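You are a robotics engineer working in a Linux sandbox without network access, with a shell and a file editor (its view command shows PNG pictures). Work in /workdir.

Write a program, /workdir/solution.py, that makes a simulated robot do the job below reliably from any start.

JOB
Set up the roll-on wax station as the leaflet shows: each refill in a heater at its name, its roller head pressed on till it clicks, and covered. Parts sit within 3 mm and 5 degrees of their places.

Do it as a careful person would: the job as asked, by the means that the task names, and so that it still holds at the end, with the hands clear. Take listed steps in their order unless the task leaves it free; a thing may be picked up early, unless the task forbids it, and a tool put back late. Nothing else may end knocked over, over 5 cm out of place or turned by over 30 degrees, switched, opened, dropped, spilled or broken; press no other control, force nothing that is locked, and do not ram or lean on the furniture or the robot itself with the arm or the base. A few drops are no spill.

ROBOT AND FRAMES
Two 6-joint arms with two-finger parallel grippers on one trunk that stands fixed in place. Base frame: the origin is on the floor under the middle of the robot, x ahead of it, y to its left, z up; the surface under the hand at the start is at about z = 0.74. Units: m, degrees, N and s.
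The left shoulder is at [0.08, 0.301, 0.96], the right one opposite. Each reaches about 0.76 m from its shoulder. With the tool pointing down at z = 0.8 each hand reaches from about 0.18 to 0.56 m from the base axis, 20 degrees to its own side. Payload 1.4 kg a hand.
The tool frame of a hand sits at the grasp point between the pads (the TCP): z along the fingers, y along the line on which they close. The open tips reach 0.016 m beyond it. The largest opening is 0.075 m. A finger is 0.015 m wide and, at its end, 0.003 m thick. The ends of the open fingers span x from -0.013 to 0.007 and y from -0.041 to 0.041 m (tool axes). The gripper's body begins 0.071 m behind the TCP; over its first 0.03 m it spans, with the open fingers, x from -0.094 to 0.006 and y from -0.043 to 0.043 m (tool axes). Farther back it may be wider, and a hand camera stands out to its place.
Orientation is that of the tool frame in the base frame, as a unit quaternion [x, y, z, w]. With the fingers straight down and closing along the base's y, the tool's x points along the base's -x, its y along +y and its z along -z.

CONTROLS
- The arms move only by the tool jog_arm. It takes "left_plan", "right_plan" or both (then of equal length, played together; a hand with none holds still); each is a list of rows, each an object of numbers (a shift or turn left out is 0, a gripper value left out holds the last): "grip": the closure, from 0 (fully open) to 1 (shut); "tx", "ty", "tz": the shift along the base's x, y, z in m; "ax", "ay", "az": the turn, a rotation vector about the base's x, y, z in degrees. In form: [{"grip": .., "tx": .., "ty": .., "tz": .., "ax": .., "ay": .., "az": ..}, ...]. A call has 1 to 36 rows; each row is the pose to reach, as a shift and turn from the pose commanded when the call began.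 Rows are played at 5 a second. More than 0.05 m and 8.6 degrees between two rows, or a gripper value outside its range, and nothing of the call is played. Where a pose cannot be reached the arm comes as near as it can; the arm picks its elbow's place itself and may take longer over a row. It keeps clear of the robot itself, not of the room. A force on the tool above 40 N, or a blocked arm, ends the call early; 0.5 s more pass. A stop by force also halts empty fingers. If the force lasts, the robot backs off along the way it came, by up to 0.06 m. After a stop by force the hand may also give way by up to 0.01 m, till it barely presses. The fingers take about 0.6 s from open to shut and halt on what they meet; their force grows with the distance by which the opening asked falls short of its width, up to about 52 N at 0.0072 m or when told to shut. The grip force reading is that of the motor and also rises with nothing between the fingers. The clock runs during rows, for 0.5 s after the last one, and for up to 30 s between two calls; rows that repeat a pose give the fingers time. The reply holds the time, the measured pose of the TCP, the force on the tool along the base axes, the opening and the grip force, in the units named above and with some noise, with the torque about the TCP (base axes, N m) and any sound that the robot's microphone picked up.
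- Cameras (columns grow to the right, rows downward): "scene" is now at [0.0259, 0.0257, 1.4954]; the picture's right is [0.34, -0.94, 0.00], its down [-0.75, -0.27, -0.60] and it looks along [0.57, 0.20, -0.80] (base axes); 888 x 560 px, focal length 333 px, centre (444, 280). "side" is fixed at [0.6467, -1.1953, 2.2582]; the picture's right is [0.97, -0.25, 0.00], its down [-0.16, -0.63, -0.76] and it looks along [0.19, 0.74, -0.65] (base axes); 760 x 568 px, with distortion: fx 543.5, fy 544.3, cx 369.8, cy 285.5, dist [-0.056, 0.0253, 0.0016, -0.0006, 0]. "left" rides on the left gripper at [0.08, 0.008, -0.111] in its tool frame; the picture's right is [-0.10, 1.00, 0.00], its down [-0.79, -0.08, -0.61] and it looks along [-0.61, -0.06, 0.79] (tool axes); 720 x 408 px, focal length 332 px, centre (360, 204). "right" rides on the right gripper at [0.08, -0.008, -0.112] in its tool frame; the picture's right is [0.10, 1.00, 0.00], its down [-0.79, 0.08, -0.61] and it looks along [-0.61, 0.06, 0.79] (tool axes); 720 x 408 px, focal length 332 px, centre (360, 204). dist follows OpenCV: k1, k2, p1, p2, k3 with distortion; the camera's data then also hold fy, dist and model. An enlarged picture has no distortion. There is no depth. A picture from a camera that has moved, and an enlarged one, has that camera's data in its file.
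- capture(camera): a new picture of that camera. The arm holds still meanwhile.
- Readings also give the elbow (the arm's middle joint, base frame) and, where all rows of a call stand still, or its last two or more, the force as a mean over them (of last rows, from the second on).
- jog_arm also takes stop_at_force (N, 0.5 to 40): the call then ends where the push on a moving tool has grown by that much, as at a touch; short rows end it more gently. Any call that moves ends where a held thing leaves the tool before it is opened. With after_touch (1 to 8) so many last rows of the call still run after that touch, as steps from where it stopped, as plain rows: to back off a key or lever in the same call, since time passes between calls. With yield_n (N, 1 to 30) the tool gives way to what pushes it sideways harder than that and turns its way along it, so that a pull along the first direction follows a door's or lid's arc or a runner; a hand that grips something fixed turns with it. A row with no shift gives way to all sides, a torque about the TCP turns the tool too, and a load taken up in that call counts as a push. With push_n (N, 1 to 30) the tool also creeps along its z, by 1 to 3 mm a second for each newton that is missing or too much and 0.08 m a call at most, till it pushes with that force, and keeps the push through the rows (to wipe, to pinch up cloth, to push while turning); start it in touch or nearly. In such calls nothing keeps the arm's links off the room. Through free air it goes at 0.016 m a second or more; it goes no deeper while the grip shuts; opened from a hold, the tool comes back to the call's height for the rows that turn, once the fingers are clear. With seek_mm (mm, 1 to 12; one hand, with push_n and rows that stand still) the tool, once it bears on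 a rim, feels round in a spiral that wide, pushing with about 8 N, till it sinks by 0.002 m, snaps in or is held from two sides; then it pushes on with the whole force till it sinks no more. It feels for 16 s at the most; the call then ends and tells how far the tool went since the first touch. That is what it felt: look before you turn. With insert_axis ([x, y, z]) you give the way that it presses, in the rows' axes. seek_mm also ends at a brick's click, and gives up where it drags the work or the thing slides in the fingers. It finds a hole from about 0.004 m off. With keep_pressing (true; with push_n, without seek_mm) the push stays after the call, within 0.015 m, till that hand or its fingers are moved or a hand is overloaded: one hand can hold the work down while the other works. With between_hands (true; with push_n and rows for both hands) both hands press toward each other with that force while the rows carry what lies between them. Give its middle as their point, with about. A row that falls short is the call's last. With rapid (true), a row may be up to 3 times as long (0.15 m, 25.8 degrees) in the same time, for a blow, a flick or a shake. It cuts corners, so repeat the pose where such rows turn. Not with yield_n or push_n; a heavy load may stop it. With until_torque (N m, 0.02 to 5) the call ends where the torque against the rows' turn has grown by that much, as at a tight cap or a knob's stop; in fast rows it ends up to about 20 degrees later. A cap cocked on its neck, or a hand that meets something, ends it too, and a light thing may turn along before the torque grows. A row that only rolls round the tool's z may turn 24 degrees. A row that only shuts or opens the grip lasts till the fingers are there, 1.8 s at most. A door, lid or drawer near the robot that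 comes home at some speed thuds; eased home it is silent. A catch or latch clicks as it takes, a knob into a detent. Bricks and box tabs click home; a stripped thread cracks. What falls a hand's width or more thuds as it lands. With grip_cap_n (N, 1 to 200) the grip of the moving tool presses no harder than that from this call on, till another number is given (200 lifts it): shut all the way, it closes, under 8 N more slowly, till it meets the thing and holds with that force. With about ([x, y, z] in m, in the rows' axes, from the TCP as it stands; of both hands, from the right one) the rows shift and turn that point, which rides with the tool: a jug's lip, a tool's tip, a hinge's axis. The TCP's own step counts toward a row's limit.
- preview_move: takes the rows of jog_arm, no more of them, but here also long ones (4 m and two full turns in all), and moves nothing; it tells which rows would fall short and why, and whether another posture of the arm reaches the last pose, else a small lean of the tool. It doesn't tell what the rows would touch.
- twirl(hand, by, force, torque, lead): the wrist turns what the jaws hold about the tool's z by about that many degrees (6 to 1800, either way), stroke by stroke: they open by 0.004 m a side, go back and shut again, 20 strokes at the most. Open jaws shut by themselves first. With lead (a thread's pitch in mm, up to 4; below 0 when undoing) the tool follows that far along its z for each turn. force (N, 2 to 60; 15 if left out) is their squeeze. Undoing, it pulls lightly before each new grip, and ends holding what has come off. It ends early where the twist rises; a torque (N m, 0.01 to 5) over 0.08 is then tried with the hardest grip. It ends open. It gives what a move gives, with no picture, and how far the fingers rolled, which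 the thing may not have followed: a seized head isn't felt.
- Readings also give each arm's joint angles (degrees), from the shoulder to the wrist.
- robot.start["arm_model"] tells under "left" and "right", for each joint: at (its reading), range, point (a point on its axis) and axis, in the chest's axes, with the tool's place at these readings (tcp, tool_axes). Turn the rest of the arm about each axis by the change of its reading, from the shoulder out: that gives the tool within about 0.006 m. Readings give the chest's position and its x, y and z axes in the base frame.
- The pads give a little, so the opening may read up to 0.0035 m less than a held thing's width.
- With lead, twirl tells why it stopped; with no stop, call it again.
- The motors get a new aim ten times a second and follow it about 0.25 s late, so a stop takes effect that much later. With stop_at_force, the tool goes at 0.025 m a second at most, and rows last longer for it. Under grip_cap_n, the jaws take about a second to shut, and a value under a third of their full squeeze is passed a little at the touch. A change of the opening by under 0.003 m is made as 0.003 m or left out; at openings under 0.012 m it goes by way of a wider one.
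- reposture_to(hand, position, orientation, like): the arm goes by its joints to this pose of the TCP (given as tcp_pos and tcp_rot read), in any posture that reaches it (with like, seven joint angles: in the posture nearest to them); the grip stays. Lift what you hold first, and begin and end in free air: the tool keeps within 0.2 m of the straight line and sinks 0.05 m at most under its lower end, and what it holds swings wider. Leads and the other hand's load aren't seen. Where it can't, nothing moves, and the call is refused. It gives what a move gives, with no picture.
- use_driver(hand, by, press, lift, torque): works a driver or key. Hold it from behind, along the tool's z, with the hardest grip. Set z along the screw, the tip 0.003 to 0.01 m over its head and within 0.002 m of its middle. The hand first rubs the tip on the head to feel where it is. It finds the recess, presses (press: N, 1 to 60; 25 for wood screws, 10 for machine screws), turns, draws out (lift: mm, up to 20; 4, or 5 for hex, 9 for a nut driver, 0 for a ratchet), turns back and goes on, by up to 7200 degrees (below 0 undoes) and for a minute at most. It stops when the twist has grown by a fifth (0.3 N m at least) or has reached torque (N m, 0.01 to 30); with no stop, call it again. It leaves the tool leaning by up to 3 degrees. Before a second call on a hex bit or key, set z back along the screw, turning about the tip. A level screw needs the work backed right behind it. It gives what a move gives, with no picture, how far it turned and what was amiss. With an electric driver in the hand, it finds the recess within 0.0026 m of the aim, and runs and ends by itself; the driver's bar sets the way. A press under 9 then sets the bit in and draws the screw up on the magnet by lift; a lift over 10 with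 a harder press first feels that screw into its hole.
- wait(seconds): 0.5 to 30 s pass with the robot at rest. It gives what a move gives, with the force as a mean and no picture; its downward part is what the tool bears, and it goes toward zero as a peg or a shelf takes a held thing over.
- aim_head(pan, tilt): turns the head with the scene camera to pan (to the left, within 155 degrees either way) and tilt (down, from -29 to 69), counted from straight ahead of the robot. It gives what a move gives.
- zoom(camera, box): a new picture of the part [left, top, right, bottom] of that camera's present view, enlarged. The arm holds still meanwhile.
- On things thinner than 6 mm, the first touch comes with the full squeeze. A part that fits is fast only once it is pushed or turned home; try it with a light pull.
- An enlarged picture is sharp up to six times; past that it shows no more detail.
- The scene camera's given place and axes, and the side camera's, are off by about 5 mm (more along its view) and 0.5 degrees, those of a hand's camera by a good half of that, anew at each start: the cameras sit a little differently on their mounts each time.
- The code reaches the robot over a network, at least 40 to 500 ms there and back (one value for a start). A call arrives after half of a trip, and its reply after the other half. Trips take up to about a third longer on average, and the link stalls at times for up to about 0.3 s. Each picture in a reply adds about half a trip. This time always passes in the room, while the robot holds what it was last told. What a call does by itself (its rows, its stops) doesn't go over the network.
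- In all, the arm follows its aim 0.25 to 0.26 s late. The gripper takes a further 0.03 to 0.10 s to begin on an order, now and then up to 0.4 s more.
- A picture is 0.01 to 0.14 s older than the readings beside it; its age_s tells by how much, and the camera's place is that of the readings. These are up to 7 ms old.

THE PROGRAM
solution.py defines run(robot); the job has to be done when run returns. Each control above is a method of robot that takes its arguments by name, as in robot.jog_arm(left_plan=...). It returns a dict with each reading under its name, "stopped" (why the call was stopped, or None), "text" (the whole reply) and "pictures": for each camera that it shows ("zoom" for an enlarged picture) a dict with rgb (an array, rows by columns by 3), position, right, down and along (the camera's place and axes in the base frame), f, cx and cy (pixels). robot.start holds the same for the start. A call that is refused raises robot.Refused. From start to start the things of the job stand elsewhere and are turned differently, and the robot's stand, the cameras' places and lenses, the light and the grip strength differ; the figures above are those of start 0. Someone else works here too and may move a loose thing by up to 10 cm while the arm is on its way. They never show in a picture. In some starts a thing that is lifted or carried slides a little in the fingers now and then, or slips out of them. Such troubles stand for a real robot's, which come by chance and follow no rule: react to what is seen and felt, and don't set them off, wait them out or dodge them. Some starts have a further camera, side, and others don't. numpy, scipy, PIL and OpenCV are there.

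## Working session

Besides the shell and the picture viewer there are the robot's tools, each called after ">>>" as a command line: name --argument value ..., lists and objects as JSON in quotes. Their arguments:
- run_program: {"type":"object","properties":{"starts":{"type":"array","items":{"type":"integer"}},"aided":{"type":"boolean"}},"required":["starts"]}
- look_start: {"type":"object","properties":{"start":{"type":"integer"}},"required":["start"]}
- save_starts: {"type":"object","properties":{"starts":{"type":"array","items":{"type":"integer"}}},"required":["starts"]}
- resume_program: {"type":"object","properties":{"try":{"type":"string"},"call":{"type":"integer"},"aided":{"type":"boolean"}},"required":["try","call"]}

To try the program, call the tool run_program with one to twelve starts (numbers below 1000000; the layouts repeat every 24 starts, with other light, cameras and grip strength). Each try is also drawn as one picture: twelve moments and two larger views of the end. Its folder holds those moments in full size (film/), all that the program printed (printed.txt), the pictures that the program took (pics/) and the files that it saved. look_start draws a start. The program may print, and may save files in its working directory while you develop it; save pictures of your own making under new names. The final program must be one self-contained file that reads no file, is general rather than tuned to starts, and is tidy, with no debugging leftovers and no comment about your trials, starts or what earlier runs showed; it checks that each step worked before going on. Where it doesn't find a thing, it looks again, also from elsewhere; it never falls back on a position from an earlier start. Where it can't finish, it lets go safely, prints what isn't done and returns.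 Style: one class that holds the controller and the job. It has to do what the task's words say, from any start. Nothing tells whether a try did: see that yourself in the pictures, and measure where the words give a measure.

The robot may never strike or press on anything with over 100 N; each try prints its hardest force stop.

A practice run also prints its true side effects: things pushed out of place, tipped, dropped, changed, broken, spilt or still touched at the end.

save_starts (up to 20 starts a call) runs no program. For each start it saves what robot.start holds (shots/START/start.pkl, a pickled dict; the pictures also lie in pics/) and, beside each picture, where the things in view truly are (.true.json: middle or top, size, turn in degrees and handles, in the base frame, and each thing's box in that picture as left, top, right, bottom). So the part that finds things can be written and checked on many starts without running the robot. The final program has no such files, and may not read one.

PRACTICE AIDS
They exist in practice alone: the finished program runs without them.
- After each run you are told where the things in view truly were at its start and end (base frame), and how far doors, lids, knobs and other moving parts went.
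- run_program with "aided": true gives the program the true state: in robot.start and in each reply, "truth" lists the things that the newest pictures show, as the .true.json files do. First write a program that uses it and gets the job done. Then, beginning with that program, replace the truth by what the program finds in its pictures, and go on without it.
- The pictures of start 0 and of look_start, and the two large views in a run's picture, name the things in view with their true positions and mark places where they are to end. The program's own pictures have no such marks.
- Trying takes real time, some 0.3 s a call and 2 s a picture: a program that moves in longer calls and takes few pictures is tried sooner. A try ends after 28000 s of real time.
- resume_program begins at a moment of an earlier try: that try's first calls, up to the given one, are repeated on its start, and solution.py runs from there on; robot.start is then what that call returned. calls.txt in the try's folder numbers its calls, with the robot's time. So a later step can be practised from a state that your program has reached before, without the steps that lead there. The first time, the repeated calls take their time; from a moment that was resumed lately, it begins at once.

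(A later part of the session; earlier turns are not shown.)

```bash
cd /workdir && wc -l src/* && ls dev runs
```

```text
   87 src/a_geometry.py
   99 src/b_arm.py
  231 src/c_shapes.py
  248 src/d_picture.py
   22 src/e_0class.py
   81 src/e_filter.py
  307 src/e_seeing.py
  218 src/f_motion.py
  121 src/g_plan.py
   78 src/h_job.py
   99 src/i_insert.py
  174 src/j_run.py
 1765 total
dev:
L0.pkl
__pycache__
bak
bundle.py
bundle2.py
collect_survey.py
dim.json
ed.py
fkfit.py
fkfit2.py
fkfit3.py
fkfit4.py
fr.py
gripview.py
kinfit.py
ld.py
lib0.py
ls.py
mk.py
mont.py
moves.py
off0.py
off1.pkl
off1.py
off2.py
off3.py
off4.py
off5.py
off6.py
off7.py
off8.py
p1.py
p2.py
p3.py
p4.py
resume.txt
show.py
tail.py
vis0.py
wax.py
x0.py
x1.py
x2.py
x2h.py
x3.py
x4.py
xl.sh

runs:
009_start1
010_start0
010_start2
010_start3
010_start30
010_start31
010_start32
010_start33
010_start34
010_start35
010_start4
010_start5
011_start0
014_start0
014_start2
014_start4
015_start0
016_start0
017_start0
018_start0
019_start0
020_start0
021_start0
022_start0
022_start1
022_start2
022_start3
022_start5
```

```bash
cd /workdir && cat src/a_geometry.py src/b_arm.py src/c_shapes.py
```

```text
"""Sets up the roll-on wax station in the leaflet's order: sleeves, refills, roller heads, covers.

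The hand cameras match edge models of the parts. A Kalman filter turns the matches into the places of
the parts and into corrections for the soft arms. Lengths are in metres, model drawings in millimetres.
"""
from contextlib import suppress
from functools import lru_cache
from types import SimpleNamespace as Record

import cv2
import numpy as np
from numpy import radians
from numpy.linalg import inv, norm
from scipy.spatial import ConvexHull
from scipy.spatial.transform import Rotation

MM = 0.001
TABLE = 0.74
UP = np.array([0.0, 0.0, 1.0])
MOST_STEPS, MOST_SETBACKS = 70, 7
FIRM_PUSH = 28


# Rigid motions as 4 x 4 matrices; leading array dimensions broadcast.

def pose(rotation=np.eye(3), place=(0, 0, 0)):
    rotation, place = np.asarray(rotation), np.asarray(place, float)
    out = np.zeros(np.broadcast_shapes(rotation.shape[:-2], place.shape[:-1]) + (4, 4))
    out[..., :3, :3], out[..., :3, 3], out[..., 3, 3] = rotation, place, 1
    return out


def shift(x, y, z):
    return pose(place=np.stack(np.broadcast_arrays(x, y, z), -1))


def turn(axis, angle):
    angle = np.asarray(angle, float)
    out = np.zeros(angle.shape + (4, 4))
    i, j = (axis + 1) % 3, (axis + 2) % 3
    out[..., 3, 3] = out[..., axis, axis] = 1
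    out[..., i, i] = out[..., j, j] = np.cos(angle)
    out[..., j, i], out[..., i, j] = np.sin(angle), -np.sin(angle)
    return out


def twist(motion):
    """The pose of a shift and a rotation vector."""
    motion = np.asarray(motion, float)
    rotation = Rotation.from_rotvec(motion[..., 3:].reshape(-1, 3)).as_matrix()
    return pose(rotation.reshape(motion.shape[:-1] + (3, 3)), motion[..., :3])


def untwist(frame):
    vector = Rotation.from_matrix(frame[..., :3, :3].reshape(-1, 3, 3)).as_rotvec()
    return np.concatenate([frame[..., :3, 3], vector.reshape(frame.shape[:-2] + (3,))], -1)


def offset(frame, origin):
    """The shift and the turn, in base axes, that lead from origin to frame."""
    rotation = frame[..., :3, :3] @ origin[..., :3, :3].swapaxes(-1, -2)
    return untwist(pose(rotation, frame[..., :3, 3] - origin[..., :3, 3]))


def between(start, end, share):
    motion = twist(np.asarray(share)[..., None] * offset(end, start))
    return pose(motion[..., :3, :3] @ start[:3, :3], start[:3, 3] + motion[..., :3, 3])


def adjoint(frame):
    rotation = frame[:3, :3]
    return np.block([[rotation, np.cross(frame[:3, 3], rotation.T).T], [np.zeros((3, 3)), rotation]])


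def apply(frame, points):
    return points @ frame[..., :3, :3].swapaxes(-1, -2) + frame[..., None, :3, 3]


def unit(vectors):
    return vectors / (norm(vectors, axis=-1, keepdims=True) + 1e-12)


def spread(length, angle):
    """Covariance of a pose from its standard deviations in mm and degrees."""
    return np.diag(np.r_[np.ones(3) * length * MM, np.ones(3) * radians(angle)] ** 2)


# The arm, in the frame of its shoulder. With all six joints at zero the tool points down.

AXES = (2, 1, 1, 1, 0, 2)
LINKS = shift(*np.transpose([(0, 0, 0), (0.02, 0, 0), (0, 0, 0.264), (0.245, 0, 0.06), (0, 0, -0.074), (0, 0, 0)]))
DOWN = turn(1, np.pi)
TOOL = shift(-0.044, 0, -0.1663) @ DOWN
LOWEST, HIGHEST = radians([(-140, -88, -88, -178, -88, -118), (140, 118, 85, -2, 88, 118)])
MASSES = ((1, (0, 0, 0.13), 0.9), (2, (0.12, 0, 0.04), 1.0), (3, (0, 0, -0.04), 0.45), (4, (0, 0, -0.01), 0.4),
          (5, (0, 0, -0.08), 0.75))
FRICTION = radians([0.33, 1.0, 0.5, 0.5, 0.4, 0.4])
STIFFNESS = np.array([80.0, 80.0, 80.0, 10.0, 10.0, 10.0])
WRIST_TORQUE = 3.0
OPENING = 0.075
FINGERTIP = np.array([1.2, 0, 14.3]) * MM

# Where the arm truly is differs from its readings by joint offsets, sag under its load, backlash,
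# a remainder that changes with every move, and the seat of the shoulder: means and deviations.
ARM_ERROR = np.r_[np.zeros(6), radians([0, 0.03, 0, 0.5, 0.5, 0]), radians([-0.17, 0, 0, -0.03, -0.03, -0.08]),
                  np.zeros(12)]
ARM_DOUBT = np.r_[radians([0.8, 0.8, 0.8, 2.8, 2.2, 2.2]), radians([0, 0.025, 0.08, 0.35, 0.35, 0]),
                  radians([0.06, 0.05, 0.04, 0.06, 0.06, 0.05]), radians([0.06, 0.06, 0.09, 0.14, 0.14, 0.14]),
                  0.012, 0.005, 0.005, radians([0.3, 0.8, 0.3])]
REMAINDER = slice(18, 24)


def frames(joints):
    """The frames of the six links and of the tool."""
    out = [np.eye(4)]
    for j, axis in enumerate(AXES):
        out.append(out[-1] @ LINKS[j] @ turn(axis, joints[..., j]))
    return out[1:] + [out[-1] @ TOOL]


def forward(joints):
    return frames(joints)[-1]


def inverse(tool):
    """The joint angles for a tool pose, and their distance from the limits (negative: out of reach)."""
    wrist = tool @ inv(TOOL)
    x, y, z = np.moveaxis(wrist[..., :3, 3], -1, 0)
    swing = np.arctan2(y, x)
    local = turn(2, -swing) @ wrist
    pitch = np.arctan2(local[..., 0, 2], local[..., 2, 2])
    side = -np.arcsin(np.clip(local[..., 1, 2], -1, 1))
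    roll = np.arctan2(local[..., 1, 0], local[..., 1, 1])
    out, up = np.hypot(x, y) - 0.02 + 0.074 * np.sin(pitch), z + 0.074 * np.cos(pitch)
    upper, fore = 0.264, np.hypot(0.245, 0.06)
    bend = np.arccos(np.clip((out ** 2 + up ** 2 - upper ** 2 - fore ** 2) / (2 * upper * fore), -1, 1))
    shoulder = np.arctan2(out, up) - np.arctan2(fore * np.sin(bend), upper + fore * np.cos(bend))
    elbow = bend - np.arctan2(0.245, 0.06)
    joints = np.stack([swing, shoulder, elbow, pitch - shoulder - elbow, side, roll], -1)
    return joints, np.minimum(np.minimum(joints - LOWEST, HIGHEST - joints).min(-1), bend / 2 - 0.1)


def torques(links, point, force):
    """What a force at a point asks of each joint."""
    return np.stack([(link[..., :3, axis] * np.cross(point - link[..., :3, 3], force)).sum(-1)
                     for link, axis in zip(links, AXES)], -1)


def strength(joints, point, direction):
    """How hard the wrist can press a point of the tool in this direction."""
    links = frames(joints)
    return WRIST_TORQUE / abs(torques(links, links[-1][..., :3, :] @ np.r_[point, 1], direction)[..., 3:]).max(-1)


def deviation(joints, lag, error):
    """How far the links stand from where the motors read them, when these lag so far behind their commands."""
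    links = frames(joints)
    weight = sum(torques(links, links[j][..., :3, :] @ np.r_[place, 1], -9.8 * mass * UP) * (np.arange(6) <= j)
                 for j, place, mass in MASSES)
    load = weight - STIFFNESS * (lag - np.clip(lag, -1.5 * FRICTION, 1.5 * FRICTION))
    backlash = np.clip(lag / FRICTION, -1, 1)
    return error[..., :6] + error[..., 6:12] * load + error[..., 12:18] * backlash + error[..., REMAINDER]


@lru_cache(64)
def hand_balls(opening):
    """Balls (x, y, z, radius) in the tool frame that cover the fingers, the gripper and the camera."""
    profile = ((16, -1, 3, 2), (8, -8, 4, 2), (0, -15, 5, 3), (-10, -25, 8, 3), (-21, -36, 11, 4), (-33, -48, 17, 4),
               (-44, -63, 22, 4), (-53, -92, 26, 5))
    balls = [(x, side * (opening / MM / 2 + y), z, 0) for z, edge, thickness, count in profile
             for x in np.linspace(edge, 7, count) for y in (0, thickness) for side in (1, -1)]
    balls += [(x, y, -74, 15) for x in (-81, -56, -31, -5) for y in (-32, 0, 32)]
    balls += [(-78, 0, -92, 20)] + [(-44, 0, z, 31) for z in (-105, -135, -165)]
    balls += [(x, 0, -112, 11) for x in (-5, 15, 35, 55)] + [(85, 0, -121, 28)]
    return np.array(balls) * MM


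def arm_balls(links):
    """Centres and radii of balls that cover the upper arm, the forearm and the wrist."""
    spec = ([(1, (0, 0, z), 0.042) for z in (0.06, 0.13, 0.2, 0.264)]
            + [(2, (x, 0, 0.06), 0.036) for x in (0.05, 0.1, 0.15, 0.2, 0.245)]
            + [(3, (x, 0, -0.074), 0.034) for x in (0.035, 0.07)] + [(3, (0.03, 0, -0.03), 0.034)])
    centres = np.stack([links[j][..., :3, :] @ np.r_[place, 1] for j, place, _ in spec], -2)
    return centres, np.array([radius for _, _, radius in spec])


# The things, drawn as convex solids and flat marks. Each stands on the middle of its foot.

def ring(length, width, radius, z, x=0, y=0, facets=3):
    """A rounded rectangle at the height z."""
    angle = (np.arange(4)[:, None] + np.linspace(0, 1, facets + 1 if radius else 1)) * np.pi / 2
    signs = np.array([[[1], [-1], [-1], [1]], [[1], [1], [-1], [-1]]])
    return np.stack([x + signs[0] * (length / 2 - radius) + radius * np.cos(angle),
                     y + signs[1] * (width / 2 - radius) + radius * np.sin(angle), z + 0 * angle], -1).reshape(-1, 3)


def disc(radius, z, x=0, y=0, facets=16):
    angle = np.arange(facets) * 2 * np.pi / facets
    return np.stack([x + radius * np.cos(angle), y + radius * np.sin(angle), z + 0 * angle], -1)


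def facing(outline):
    return unit(np.cross(outline - outline.mean(0), np.roll(outline, -1, 0) - outline).sum(0))


def solid_edges(rings):
    """Start, end and the two faces' normals of each edge of the solid that the rings span."""
    here = np.array(rings, float)
    ahead = np.roll(here, -1, 1)
    walls = unit(np.cross(ahead[1:] - here[:-1], here[1:] - ahead[:-1]))
    foot, top = (np.broadcast_to(normal, here[:1].shape) for normal in (-facing(here[0]), facing(here[-1])))
    faces = np.concatenate([foot, walls, top])
    return np.concatenate([np.stack([here, ahead, faces[:-1], faces[1:]], 2).reshape(-1, 4, 3),
                           np.stack([here[:-1], here[1:], walls, np.roll(walls, 1, 1)], 2).reshape(-1, 4, 3)])


def mark_edges(outline):
    normal = np.broadcast_to(facing(outline), outline.shape)
    return np.stack([outline, np.roll(outline, -1, 0), normal, normal], 1)


def hull(corners):
    return np.unique(ConvexHull(corners).equations.round(6), axis=0)


def box(low, high):
    low, high = np.array(low, float), np.array(high, float)
    return pose(place=(low + high) / 2), (high - low) / 2


def model(solids, marks=(), step=2.0, rests=((0, 0),), rolls=(), boxes=None, clarity=0.85, roughness=0.15):
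    """Edge points, hulls and bounds of a thing.

    Rests are the (axis, angle) of the ways it can lie, rolls the turns about x after which it looks nearly the same,
    clarity is the share of its edges that a camera makes out, and roughness how far these may be off the drawing.
    """
    edges = np.concatenate([solid_edges(solid) for solid in solids] + [mark_edges(mark) for mark in marks])
    run = edges[:, 1] - edges[:, 0]
    counts = np.maximum(np.round(norm(run, axis=1) / step), norm(run, axis=1) > 0.5).astype(int)
    edge = np.repeat(np.arange(len(edges)), counts)
    along = np.concatenate([(np.arange(count) + 0.5) / count for count in counts if count])
    normals = edges[edge, 2:]
    bend = (normals[:, 0] * normals[:, 1]).sum(1)
    pieces = [np.reshape(solid, (-1, 3)) * MM for solid in solids]
    corners = np.vstack(pieces)
    frame, half = box(corners.min(0), corners.max(0))
    grid = np.reshape(np.meshgrid(*[np.linspace(-size, size, int(size / 0.012) + 2) for size in half]), (3, -1)).T
    lying = [turn(2, radians(yaw)) @ turn(axis, radians(angle)) for axis, angle in rests
             for yaw in np.arange(0, 360 if angle % 180 else 180, 7.5)]
    return Record(points=(edges[edge, 0] + along[:, None] * run[edge]) * MM, tangents=unit(run)[edge], normals=normals,
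                  sharp=(bend < 0.6) | (edge >= len(edges) - sum(map(len, marks))), step=step * MM,
                  hulls=[hull(piece) for piece in pieces], corners=corners, middle=frame[:3, 3], half=half,
                  boxes=boxes or [(frame, half)], skin=frame[:3, 3] + grid, lying=np.array(lying), clarity=clarity,
                  roughness=roughness, lookalikes=[frame @ turn(0, radians(roll)) @ inv(frame) for roll in rolls])


def on_both_faces(outline):
    """Stands an outline that was drawn flat on the two wide faces, at its z from the middle."""
    return [outline[:, [0, 2, 1]] * [-side, side, 1] for side in (1, -1)]


def head_model(top, roller, clarity=0.85):
    return model([[ring(48.6, 24.6, 2.3, z) for z in (0, 8.2)], [ring(49.2, 25.1, 2.3, z) for z in (8.2, 11.4)],
                  [ring(length, 16.3, 0, z) for length, z in ((40.6, 11.4), (40.6, 16.9), (top, 23.6))],
                  [disc(5.5, x, 0, 24.4)[:, [2, 0, 1]] for x in (-roller / 2, roller / 2)]],
                 [ring(37, 16, 0, 0)[::-1]], 1.2, ((0, 0), (0, 108), (0, 126), (0, 143), (1, 90)), clarity=clarity)


@lru_cache(64)
def finger_model(opening):
    """The two fingers in the tool's frame, and the hulls behind which they and their rails hide things."""
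    half = opening / MM / 2
    shape = model([[ring(5.9 - edge, thickness, 0, z, (5.9 + edge) / 2, side * (half + thickness / 2))
                    for z, edge, thickness in ((-11.6, -26.4, 7.5), (14.3, -3.5, 2.8))] for side in (1, -1)], step=1.0)
    real = shape.points[:, 2] > -11.5 * MM
    shape.points, shape.tangents, shape.normals = shape.points[real], shape.tangents[real], shape.normals[real]
    shape.sharp = np.zeros(real.sum(), bool)
    outline = ((15, -4, 3.5), (-50, -92, 28), (-70, -92, 28))
    shape.hulls = []
    shape.screens = [hull(np.array([(x, side * (half + y), z) for z, edge, thickness in outline for x in (edge, 7)
                                    for y in (0, thickness)]) * MM) for side in (1, -1)]
    shape.screens.append(hull(np.vstack([ring(102, 150, 0, z, -42) for z in (-59, -100)]) * MM))
    return shape


BAYS = (-85, 0, 85)
ANY_SIDE = ((0, 0), (0, 90), (1, 90), (0, 180))
SHEET = shift(0, 0, 0.002) @ turn(0, radians(63))
SHAPES = {
    "dock": model([[ring(260, 96, 12, z, facets=6) for z in (0, 38)]],
                  [ring(60.5, 36.5, 0, 38, x, 6) for x in BAYS] + [disc(5.5, 38, x - 25, -30, 8) for x in BAYS],
                  3.0),
    "board": model([[ring(270, 230, 0, z) for z in (0, 8)]], step=5.0),
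    "leaflet": model([[apply(SHEET, ring(420, 297, 0, z, 0, 148.5)) for z in (-2, 0)]], step=6.0, roughness=3,
                     boxes=[(SHEET @ shift(0, 0.1485, -0.06), np.array([0.21, 0.1485, 0.06]))]),
    "sleeve": model([[ring(59, 35, 5.8, z, facets=4) for z in (0, 100)]],
                    [ring(50.2, 26.2, 0, 100)] + on_both_faces(ring(13.4, 44, 2.3, 17.5, 0, 59.6, 2))
                    + on_both_faces(ring(44, 5.7, 0, 17.5, 0, 90)), rests=ANY_SIDE),
    "refill": model([[ring(49 - 2 * cut, 25 - 2 * cut, 2.5 - cut / 2, z)
                      for cut, z in ((0, 0), (0, 109.4), (0.7, 111.1), (2.4, 111.8))],
                     [ring(36, 15, 1.3, z) for z in (111.8, 118.6)]], rests=ANY_SIDE[:3]),
    "wide head": head_model(39.7, 36, 0.77),
    "medium head": head_model(28, 24),
    "narrow head": head_model(16.6, 12),
    "cover": model([[ring(49, 25, 2.6, z) for z in (0, 23.7)]], [ring(41.5, 17.3, 0, 0)[::-1]], 1.5,
                   rests=ANY_SIDE[::2], rolls=[90, 180, 270]),
}

# Name: shape, how many there are, and the colour as redness and yellowness (None: white).
KINDS = {
    "dock": ("dock", 1, None),
    "leaflet": ("leaflet", 1, None),
    "board": ("board", 2, (-0.065, -0.07)),
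    "honey refill": ("refill", 1, (0.25, 0.6)),
    "rose refill": ("refill", 1, (0.34, 0.0)),
    "aloe refill": ("refill", 1, (-0.3, 0.08)),
    "sleeve": ("sleeve", 3, None),
    "medium head": ("medium head", 1, (0.3, -0.33)),
    "narrow head": ("narrow head", 1, (-0.72, -0.32)),
    "cover": ("cover", 3, (0.08, -0.03)),
    "wide head": ("wide head", 1, None),
}

# The large things: the x, y and turns within which they are looked for, and the support and share of edges in view
# that make a match believable.
FITTINGS = {
    "dock": Record(x=(0.3, 0.72), y=(-0.4, 0.4), yaw=(0, 360), support=0.88, shown=0.75),
    "leaflet": Record(x=(0.58, 0.85), y=(-0.45, 0.45), yaw=(-125, -55), support=0.8, shown=0.45),
    "board": Record(x=(0.3, 0.72), y=(-0.6, 0.6), yaw=(0, 180), support=0.72, shown=0.5),
}

# How each part is handled, in mm, degrees and N.
#   zones, squeeze: the heights where the pads may go, and their force
#   seat, depth: its foot's height on the thing below, and how far it slides in
#   mouth, sense: the opening, and whether the part goes into it (1) or has it (-1)
#   lean, aside, sweep, side: how it leans, how far from the middle it lands, how far and how hard it is then drawn
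#   stages: the axes along which it is drawn, and how deep it is led meanwhile
#   push, drop: how hard it is then pressed, or else from how far above its seat it is let go
#   entered, placed: how far above its seat it may be once it has found the opening, and once it has been let go
HANDLING = {
    "sleeve": Record(zones=(84, 50, 16), squeeze=25, seat=14, depth=24, mouth=(60.5, 36.5), sense=1,
                     lean=(5, 8), aside=3, sweep=1.5, side=1.0, stages=[((1, 1), 7)],
                     push=0, drop=2, entered=20.5, placed=4),
    "refill": Record(zones=(102, 60), squeeze=25, seat=12, depth=88, mouth=(50.2, 26.2), sense=1,
                     lean=(5, 9), aside=3, sweep=6, side=1.0, stages=[((1, 1), 7)],
                     push=0, drop=10, entered=84.5, placed=4),
    "head": Record(zones=(9.5,), squeeze=30, seat=111.8, depth=7, mouth=(37, 16), sense=-1,
                   lean=(5, 11), aside=3, sweep=10, side=1.3, stages=[((1, 1), 7)],
                   push=8, drop=0, entered=5.5, placed=6),
    "cover": Record(zones=(15,), squeeze=20, seat=11.4, depth=12, mouth=(41.5, 17.3), sense=-1,
                    lean=(5, 10), aside=2, sweep=8, side=1.0, stages=[((0, 1), 7), ((1, 0), 12)],
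                    push=5, drop=0, entered=2.5, placed=2.2),
}
CORNERS = ((1, 1), (-1, -1), (1, -1), (-1, 1))
STACKS = (("sleeve", "honey refill", "wide head", "cover"), ("sleeve", "rose refill", "medium head", "cover"),
          ("sleeve", "aloe refill", "narrow head", "cover"))
TABLE_TOP = box((0.2, -1, 0), (1.2, 1, TABLE))
ROOM = [box((-0.3, -0.6, 0.6), (0.19, 0.6, 0.895)), box((0.25, -1, 1.38), (1.2, 1, 1.5))]
UNSEEN_PARTS = box((0.24, -0.7, TABLE), (0.8, 0.7, 0.88))
UNSEEN_LEAFLET = shift(0.66, 0, TABLE) @ turn(1, radians(-63)) @ shift(0.15, 0, -0.06), np.array([0.15, 0.6, 0.06])


def handling(kind):
    return HANDLING[kind.split()[-1]]


@lru_cache(16)
def grasps(kind):
    """Tool poses in the part's frame, their widths, and for each the grasp that is its twin by a half turn."""
    zones, tilts = np.array(handling(kind).zones) * MM, radians(np.arange(-180, 180, 5))
    quarter, zone, tilt = np.reshape(np.meshgrid(np.arange(4), zones, tilts, indexing="ij"), (3, -1))
    tools = shift(0, 0, zone) @ turn(2, quarter * np.pi / 2) @ turn(1, -tilt) @ DOWN @ shift(-MM, 0, -0.009)
    widths = 2 * SHAPES[KINDS[kind][0]].half[1 - quarter.astype(int) % 2]
    return Record(tools=tools, widths=widths, twins=np.roll(np.arange(len(tools)), len(tools) // 2))


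def grasp_distances(kind, tool):
    """How unlike each of the grasps is to this tool pose in the part's frame; 1 is a clearly different one."""
    return norm(offset(grasps(kind).tools, tool) / np.repeat([0.02, radians(15)], 3), axis=1)


@lru_cache(64)
def entry(kind, corner):
    """Poses over its seat, and the forces, that lead a part in by one corner.

    Leaning, it is set into the opening, drawn to that corner, righted and drawn back to the middle.
    """
    how, corner = handling(kind), np.array(corner)
    rows = [dict(depth=-10, aside=np.full(2, how.aside), lean=np.array(how.lean), side=np.zeros(2), down=0)]

    def ramp(count, **goal):
        last = rows[-1]
        rows.extend({key: value + (goal.get(key, value) - value) * share for key, value in last.items()}
                    for share in np.arange(1, count + 1) / count)

    ramp(3, depth=1)
    ramp(2, depth=3, down=1.5)
    for axes, depth in how.stages:
        axes, now = np.array(axes), rows[-1]
        ramp(8, depth=depth - 3, aside=np.where(axes, -how.sweep, now["aside"]), side=axes * how.side)
        ramp(7, depth=depth, lean=now["lean"] * (1 - axes))
        ramp(7, aside=now["aside"] * (1 - axes), side=0, down=2.2)
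    depth, aside, lean, side, down = (np.array([row[key] for row in rows]) for key in rows[0])
    pivot, lean = shift(*(corner * how.mouth / 2 * MM), 0), radians(lean * corner)
    places = shift(*(-how.sense * aside * corner * MM).T, (how.depth - depth) * MM)
    return Record(poses=places @ pivot @ turn(0, -lean[:, 1]) @ turn(1, lean[:, 0]) @ inv(pivot),
                  forces=np.c_[how.sense * side * corner, -down])


@lru_cache(1)
def pressings():
    """Tool poses in a head's frame with the fingertips astride its roller."""
    half, across, along = np.reshape(np.meshgrid([0, np.pi], radians(np.arange(-30, 31, 5)),
                                                 radians(np.arange(-45, 46, 5))), (3, -1))
    return (shift(0, 0, 0.0244) @ turn(2, half) @ turn(0, across) @ shift(0, 0, 0.0049) @ turn(1, -along) @ DOWN
            @ shift(-0.004 * np.sign(along), 0, 0) @ pose(place=-FINGERTIP))
```

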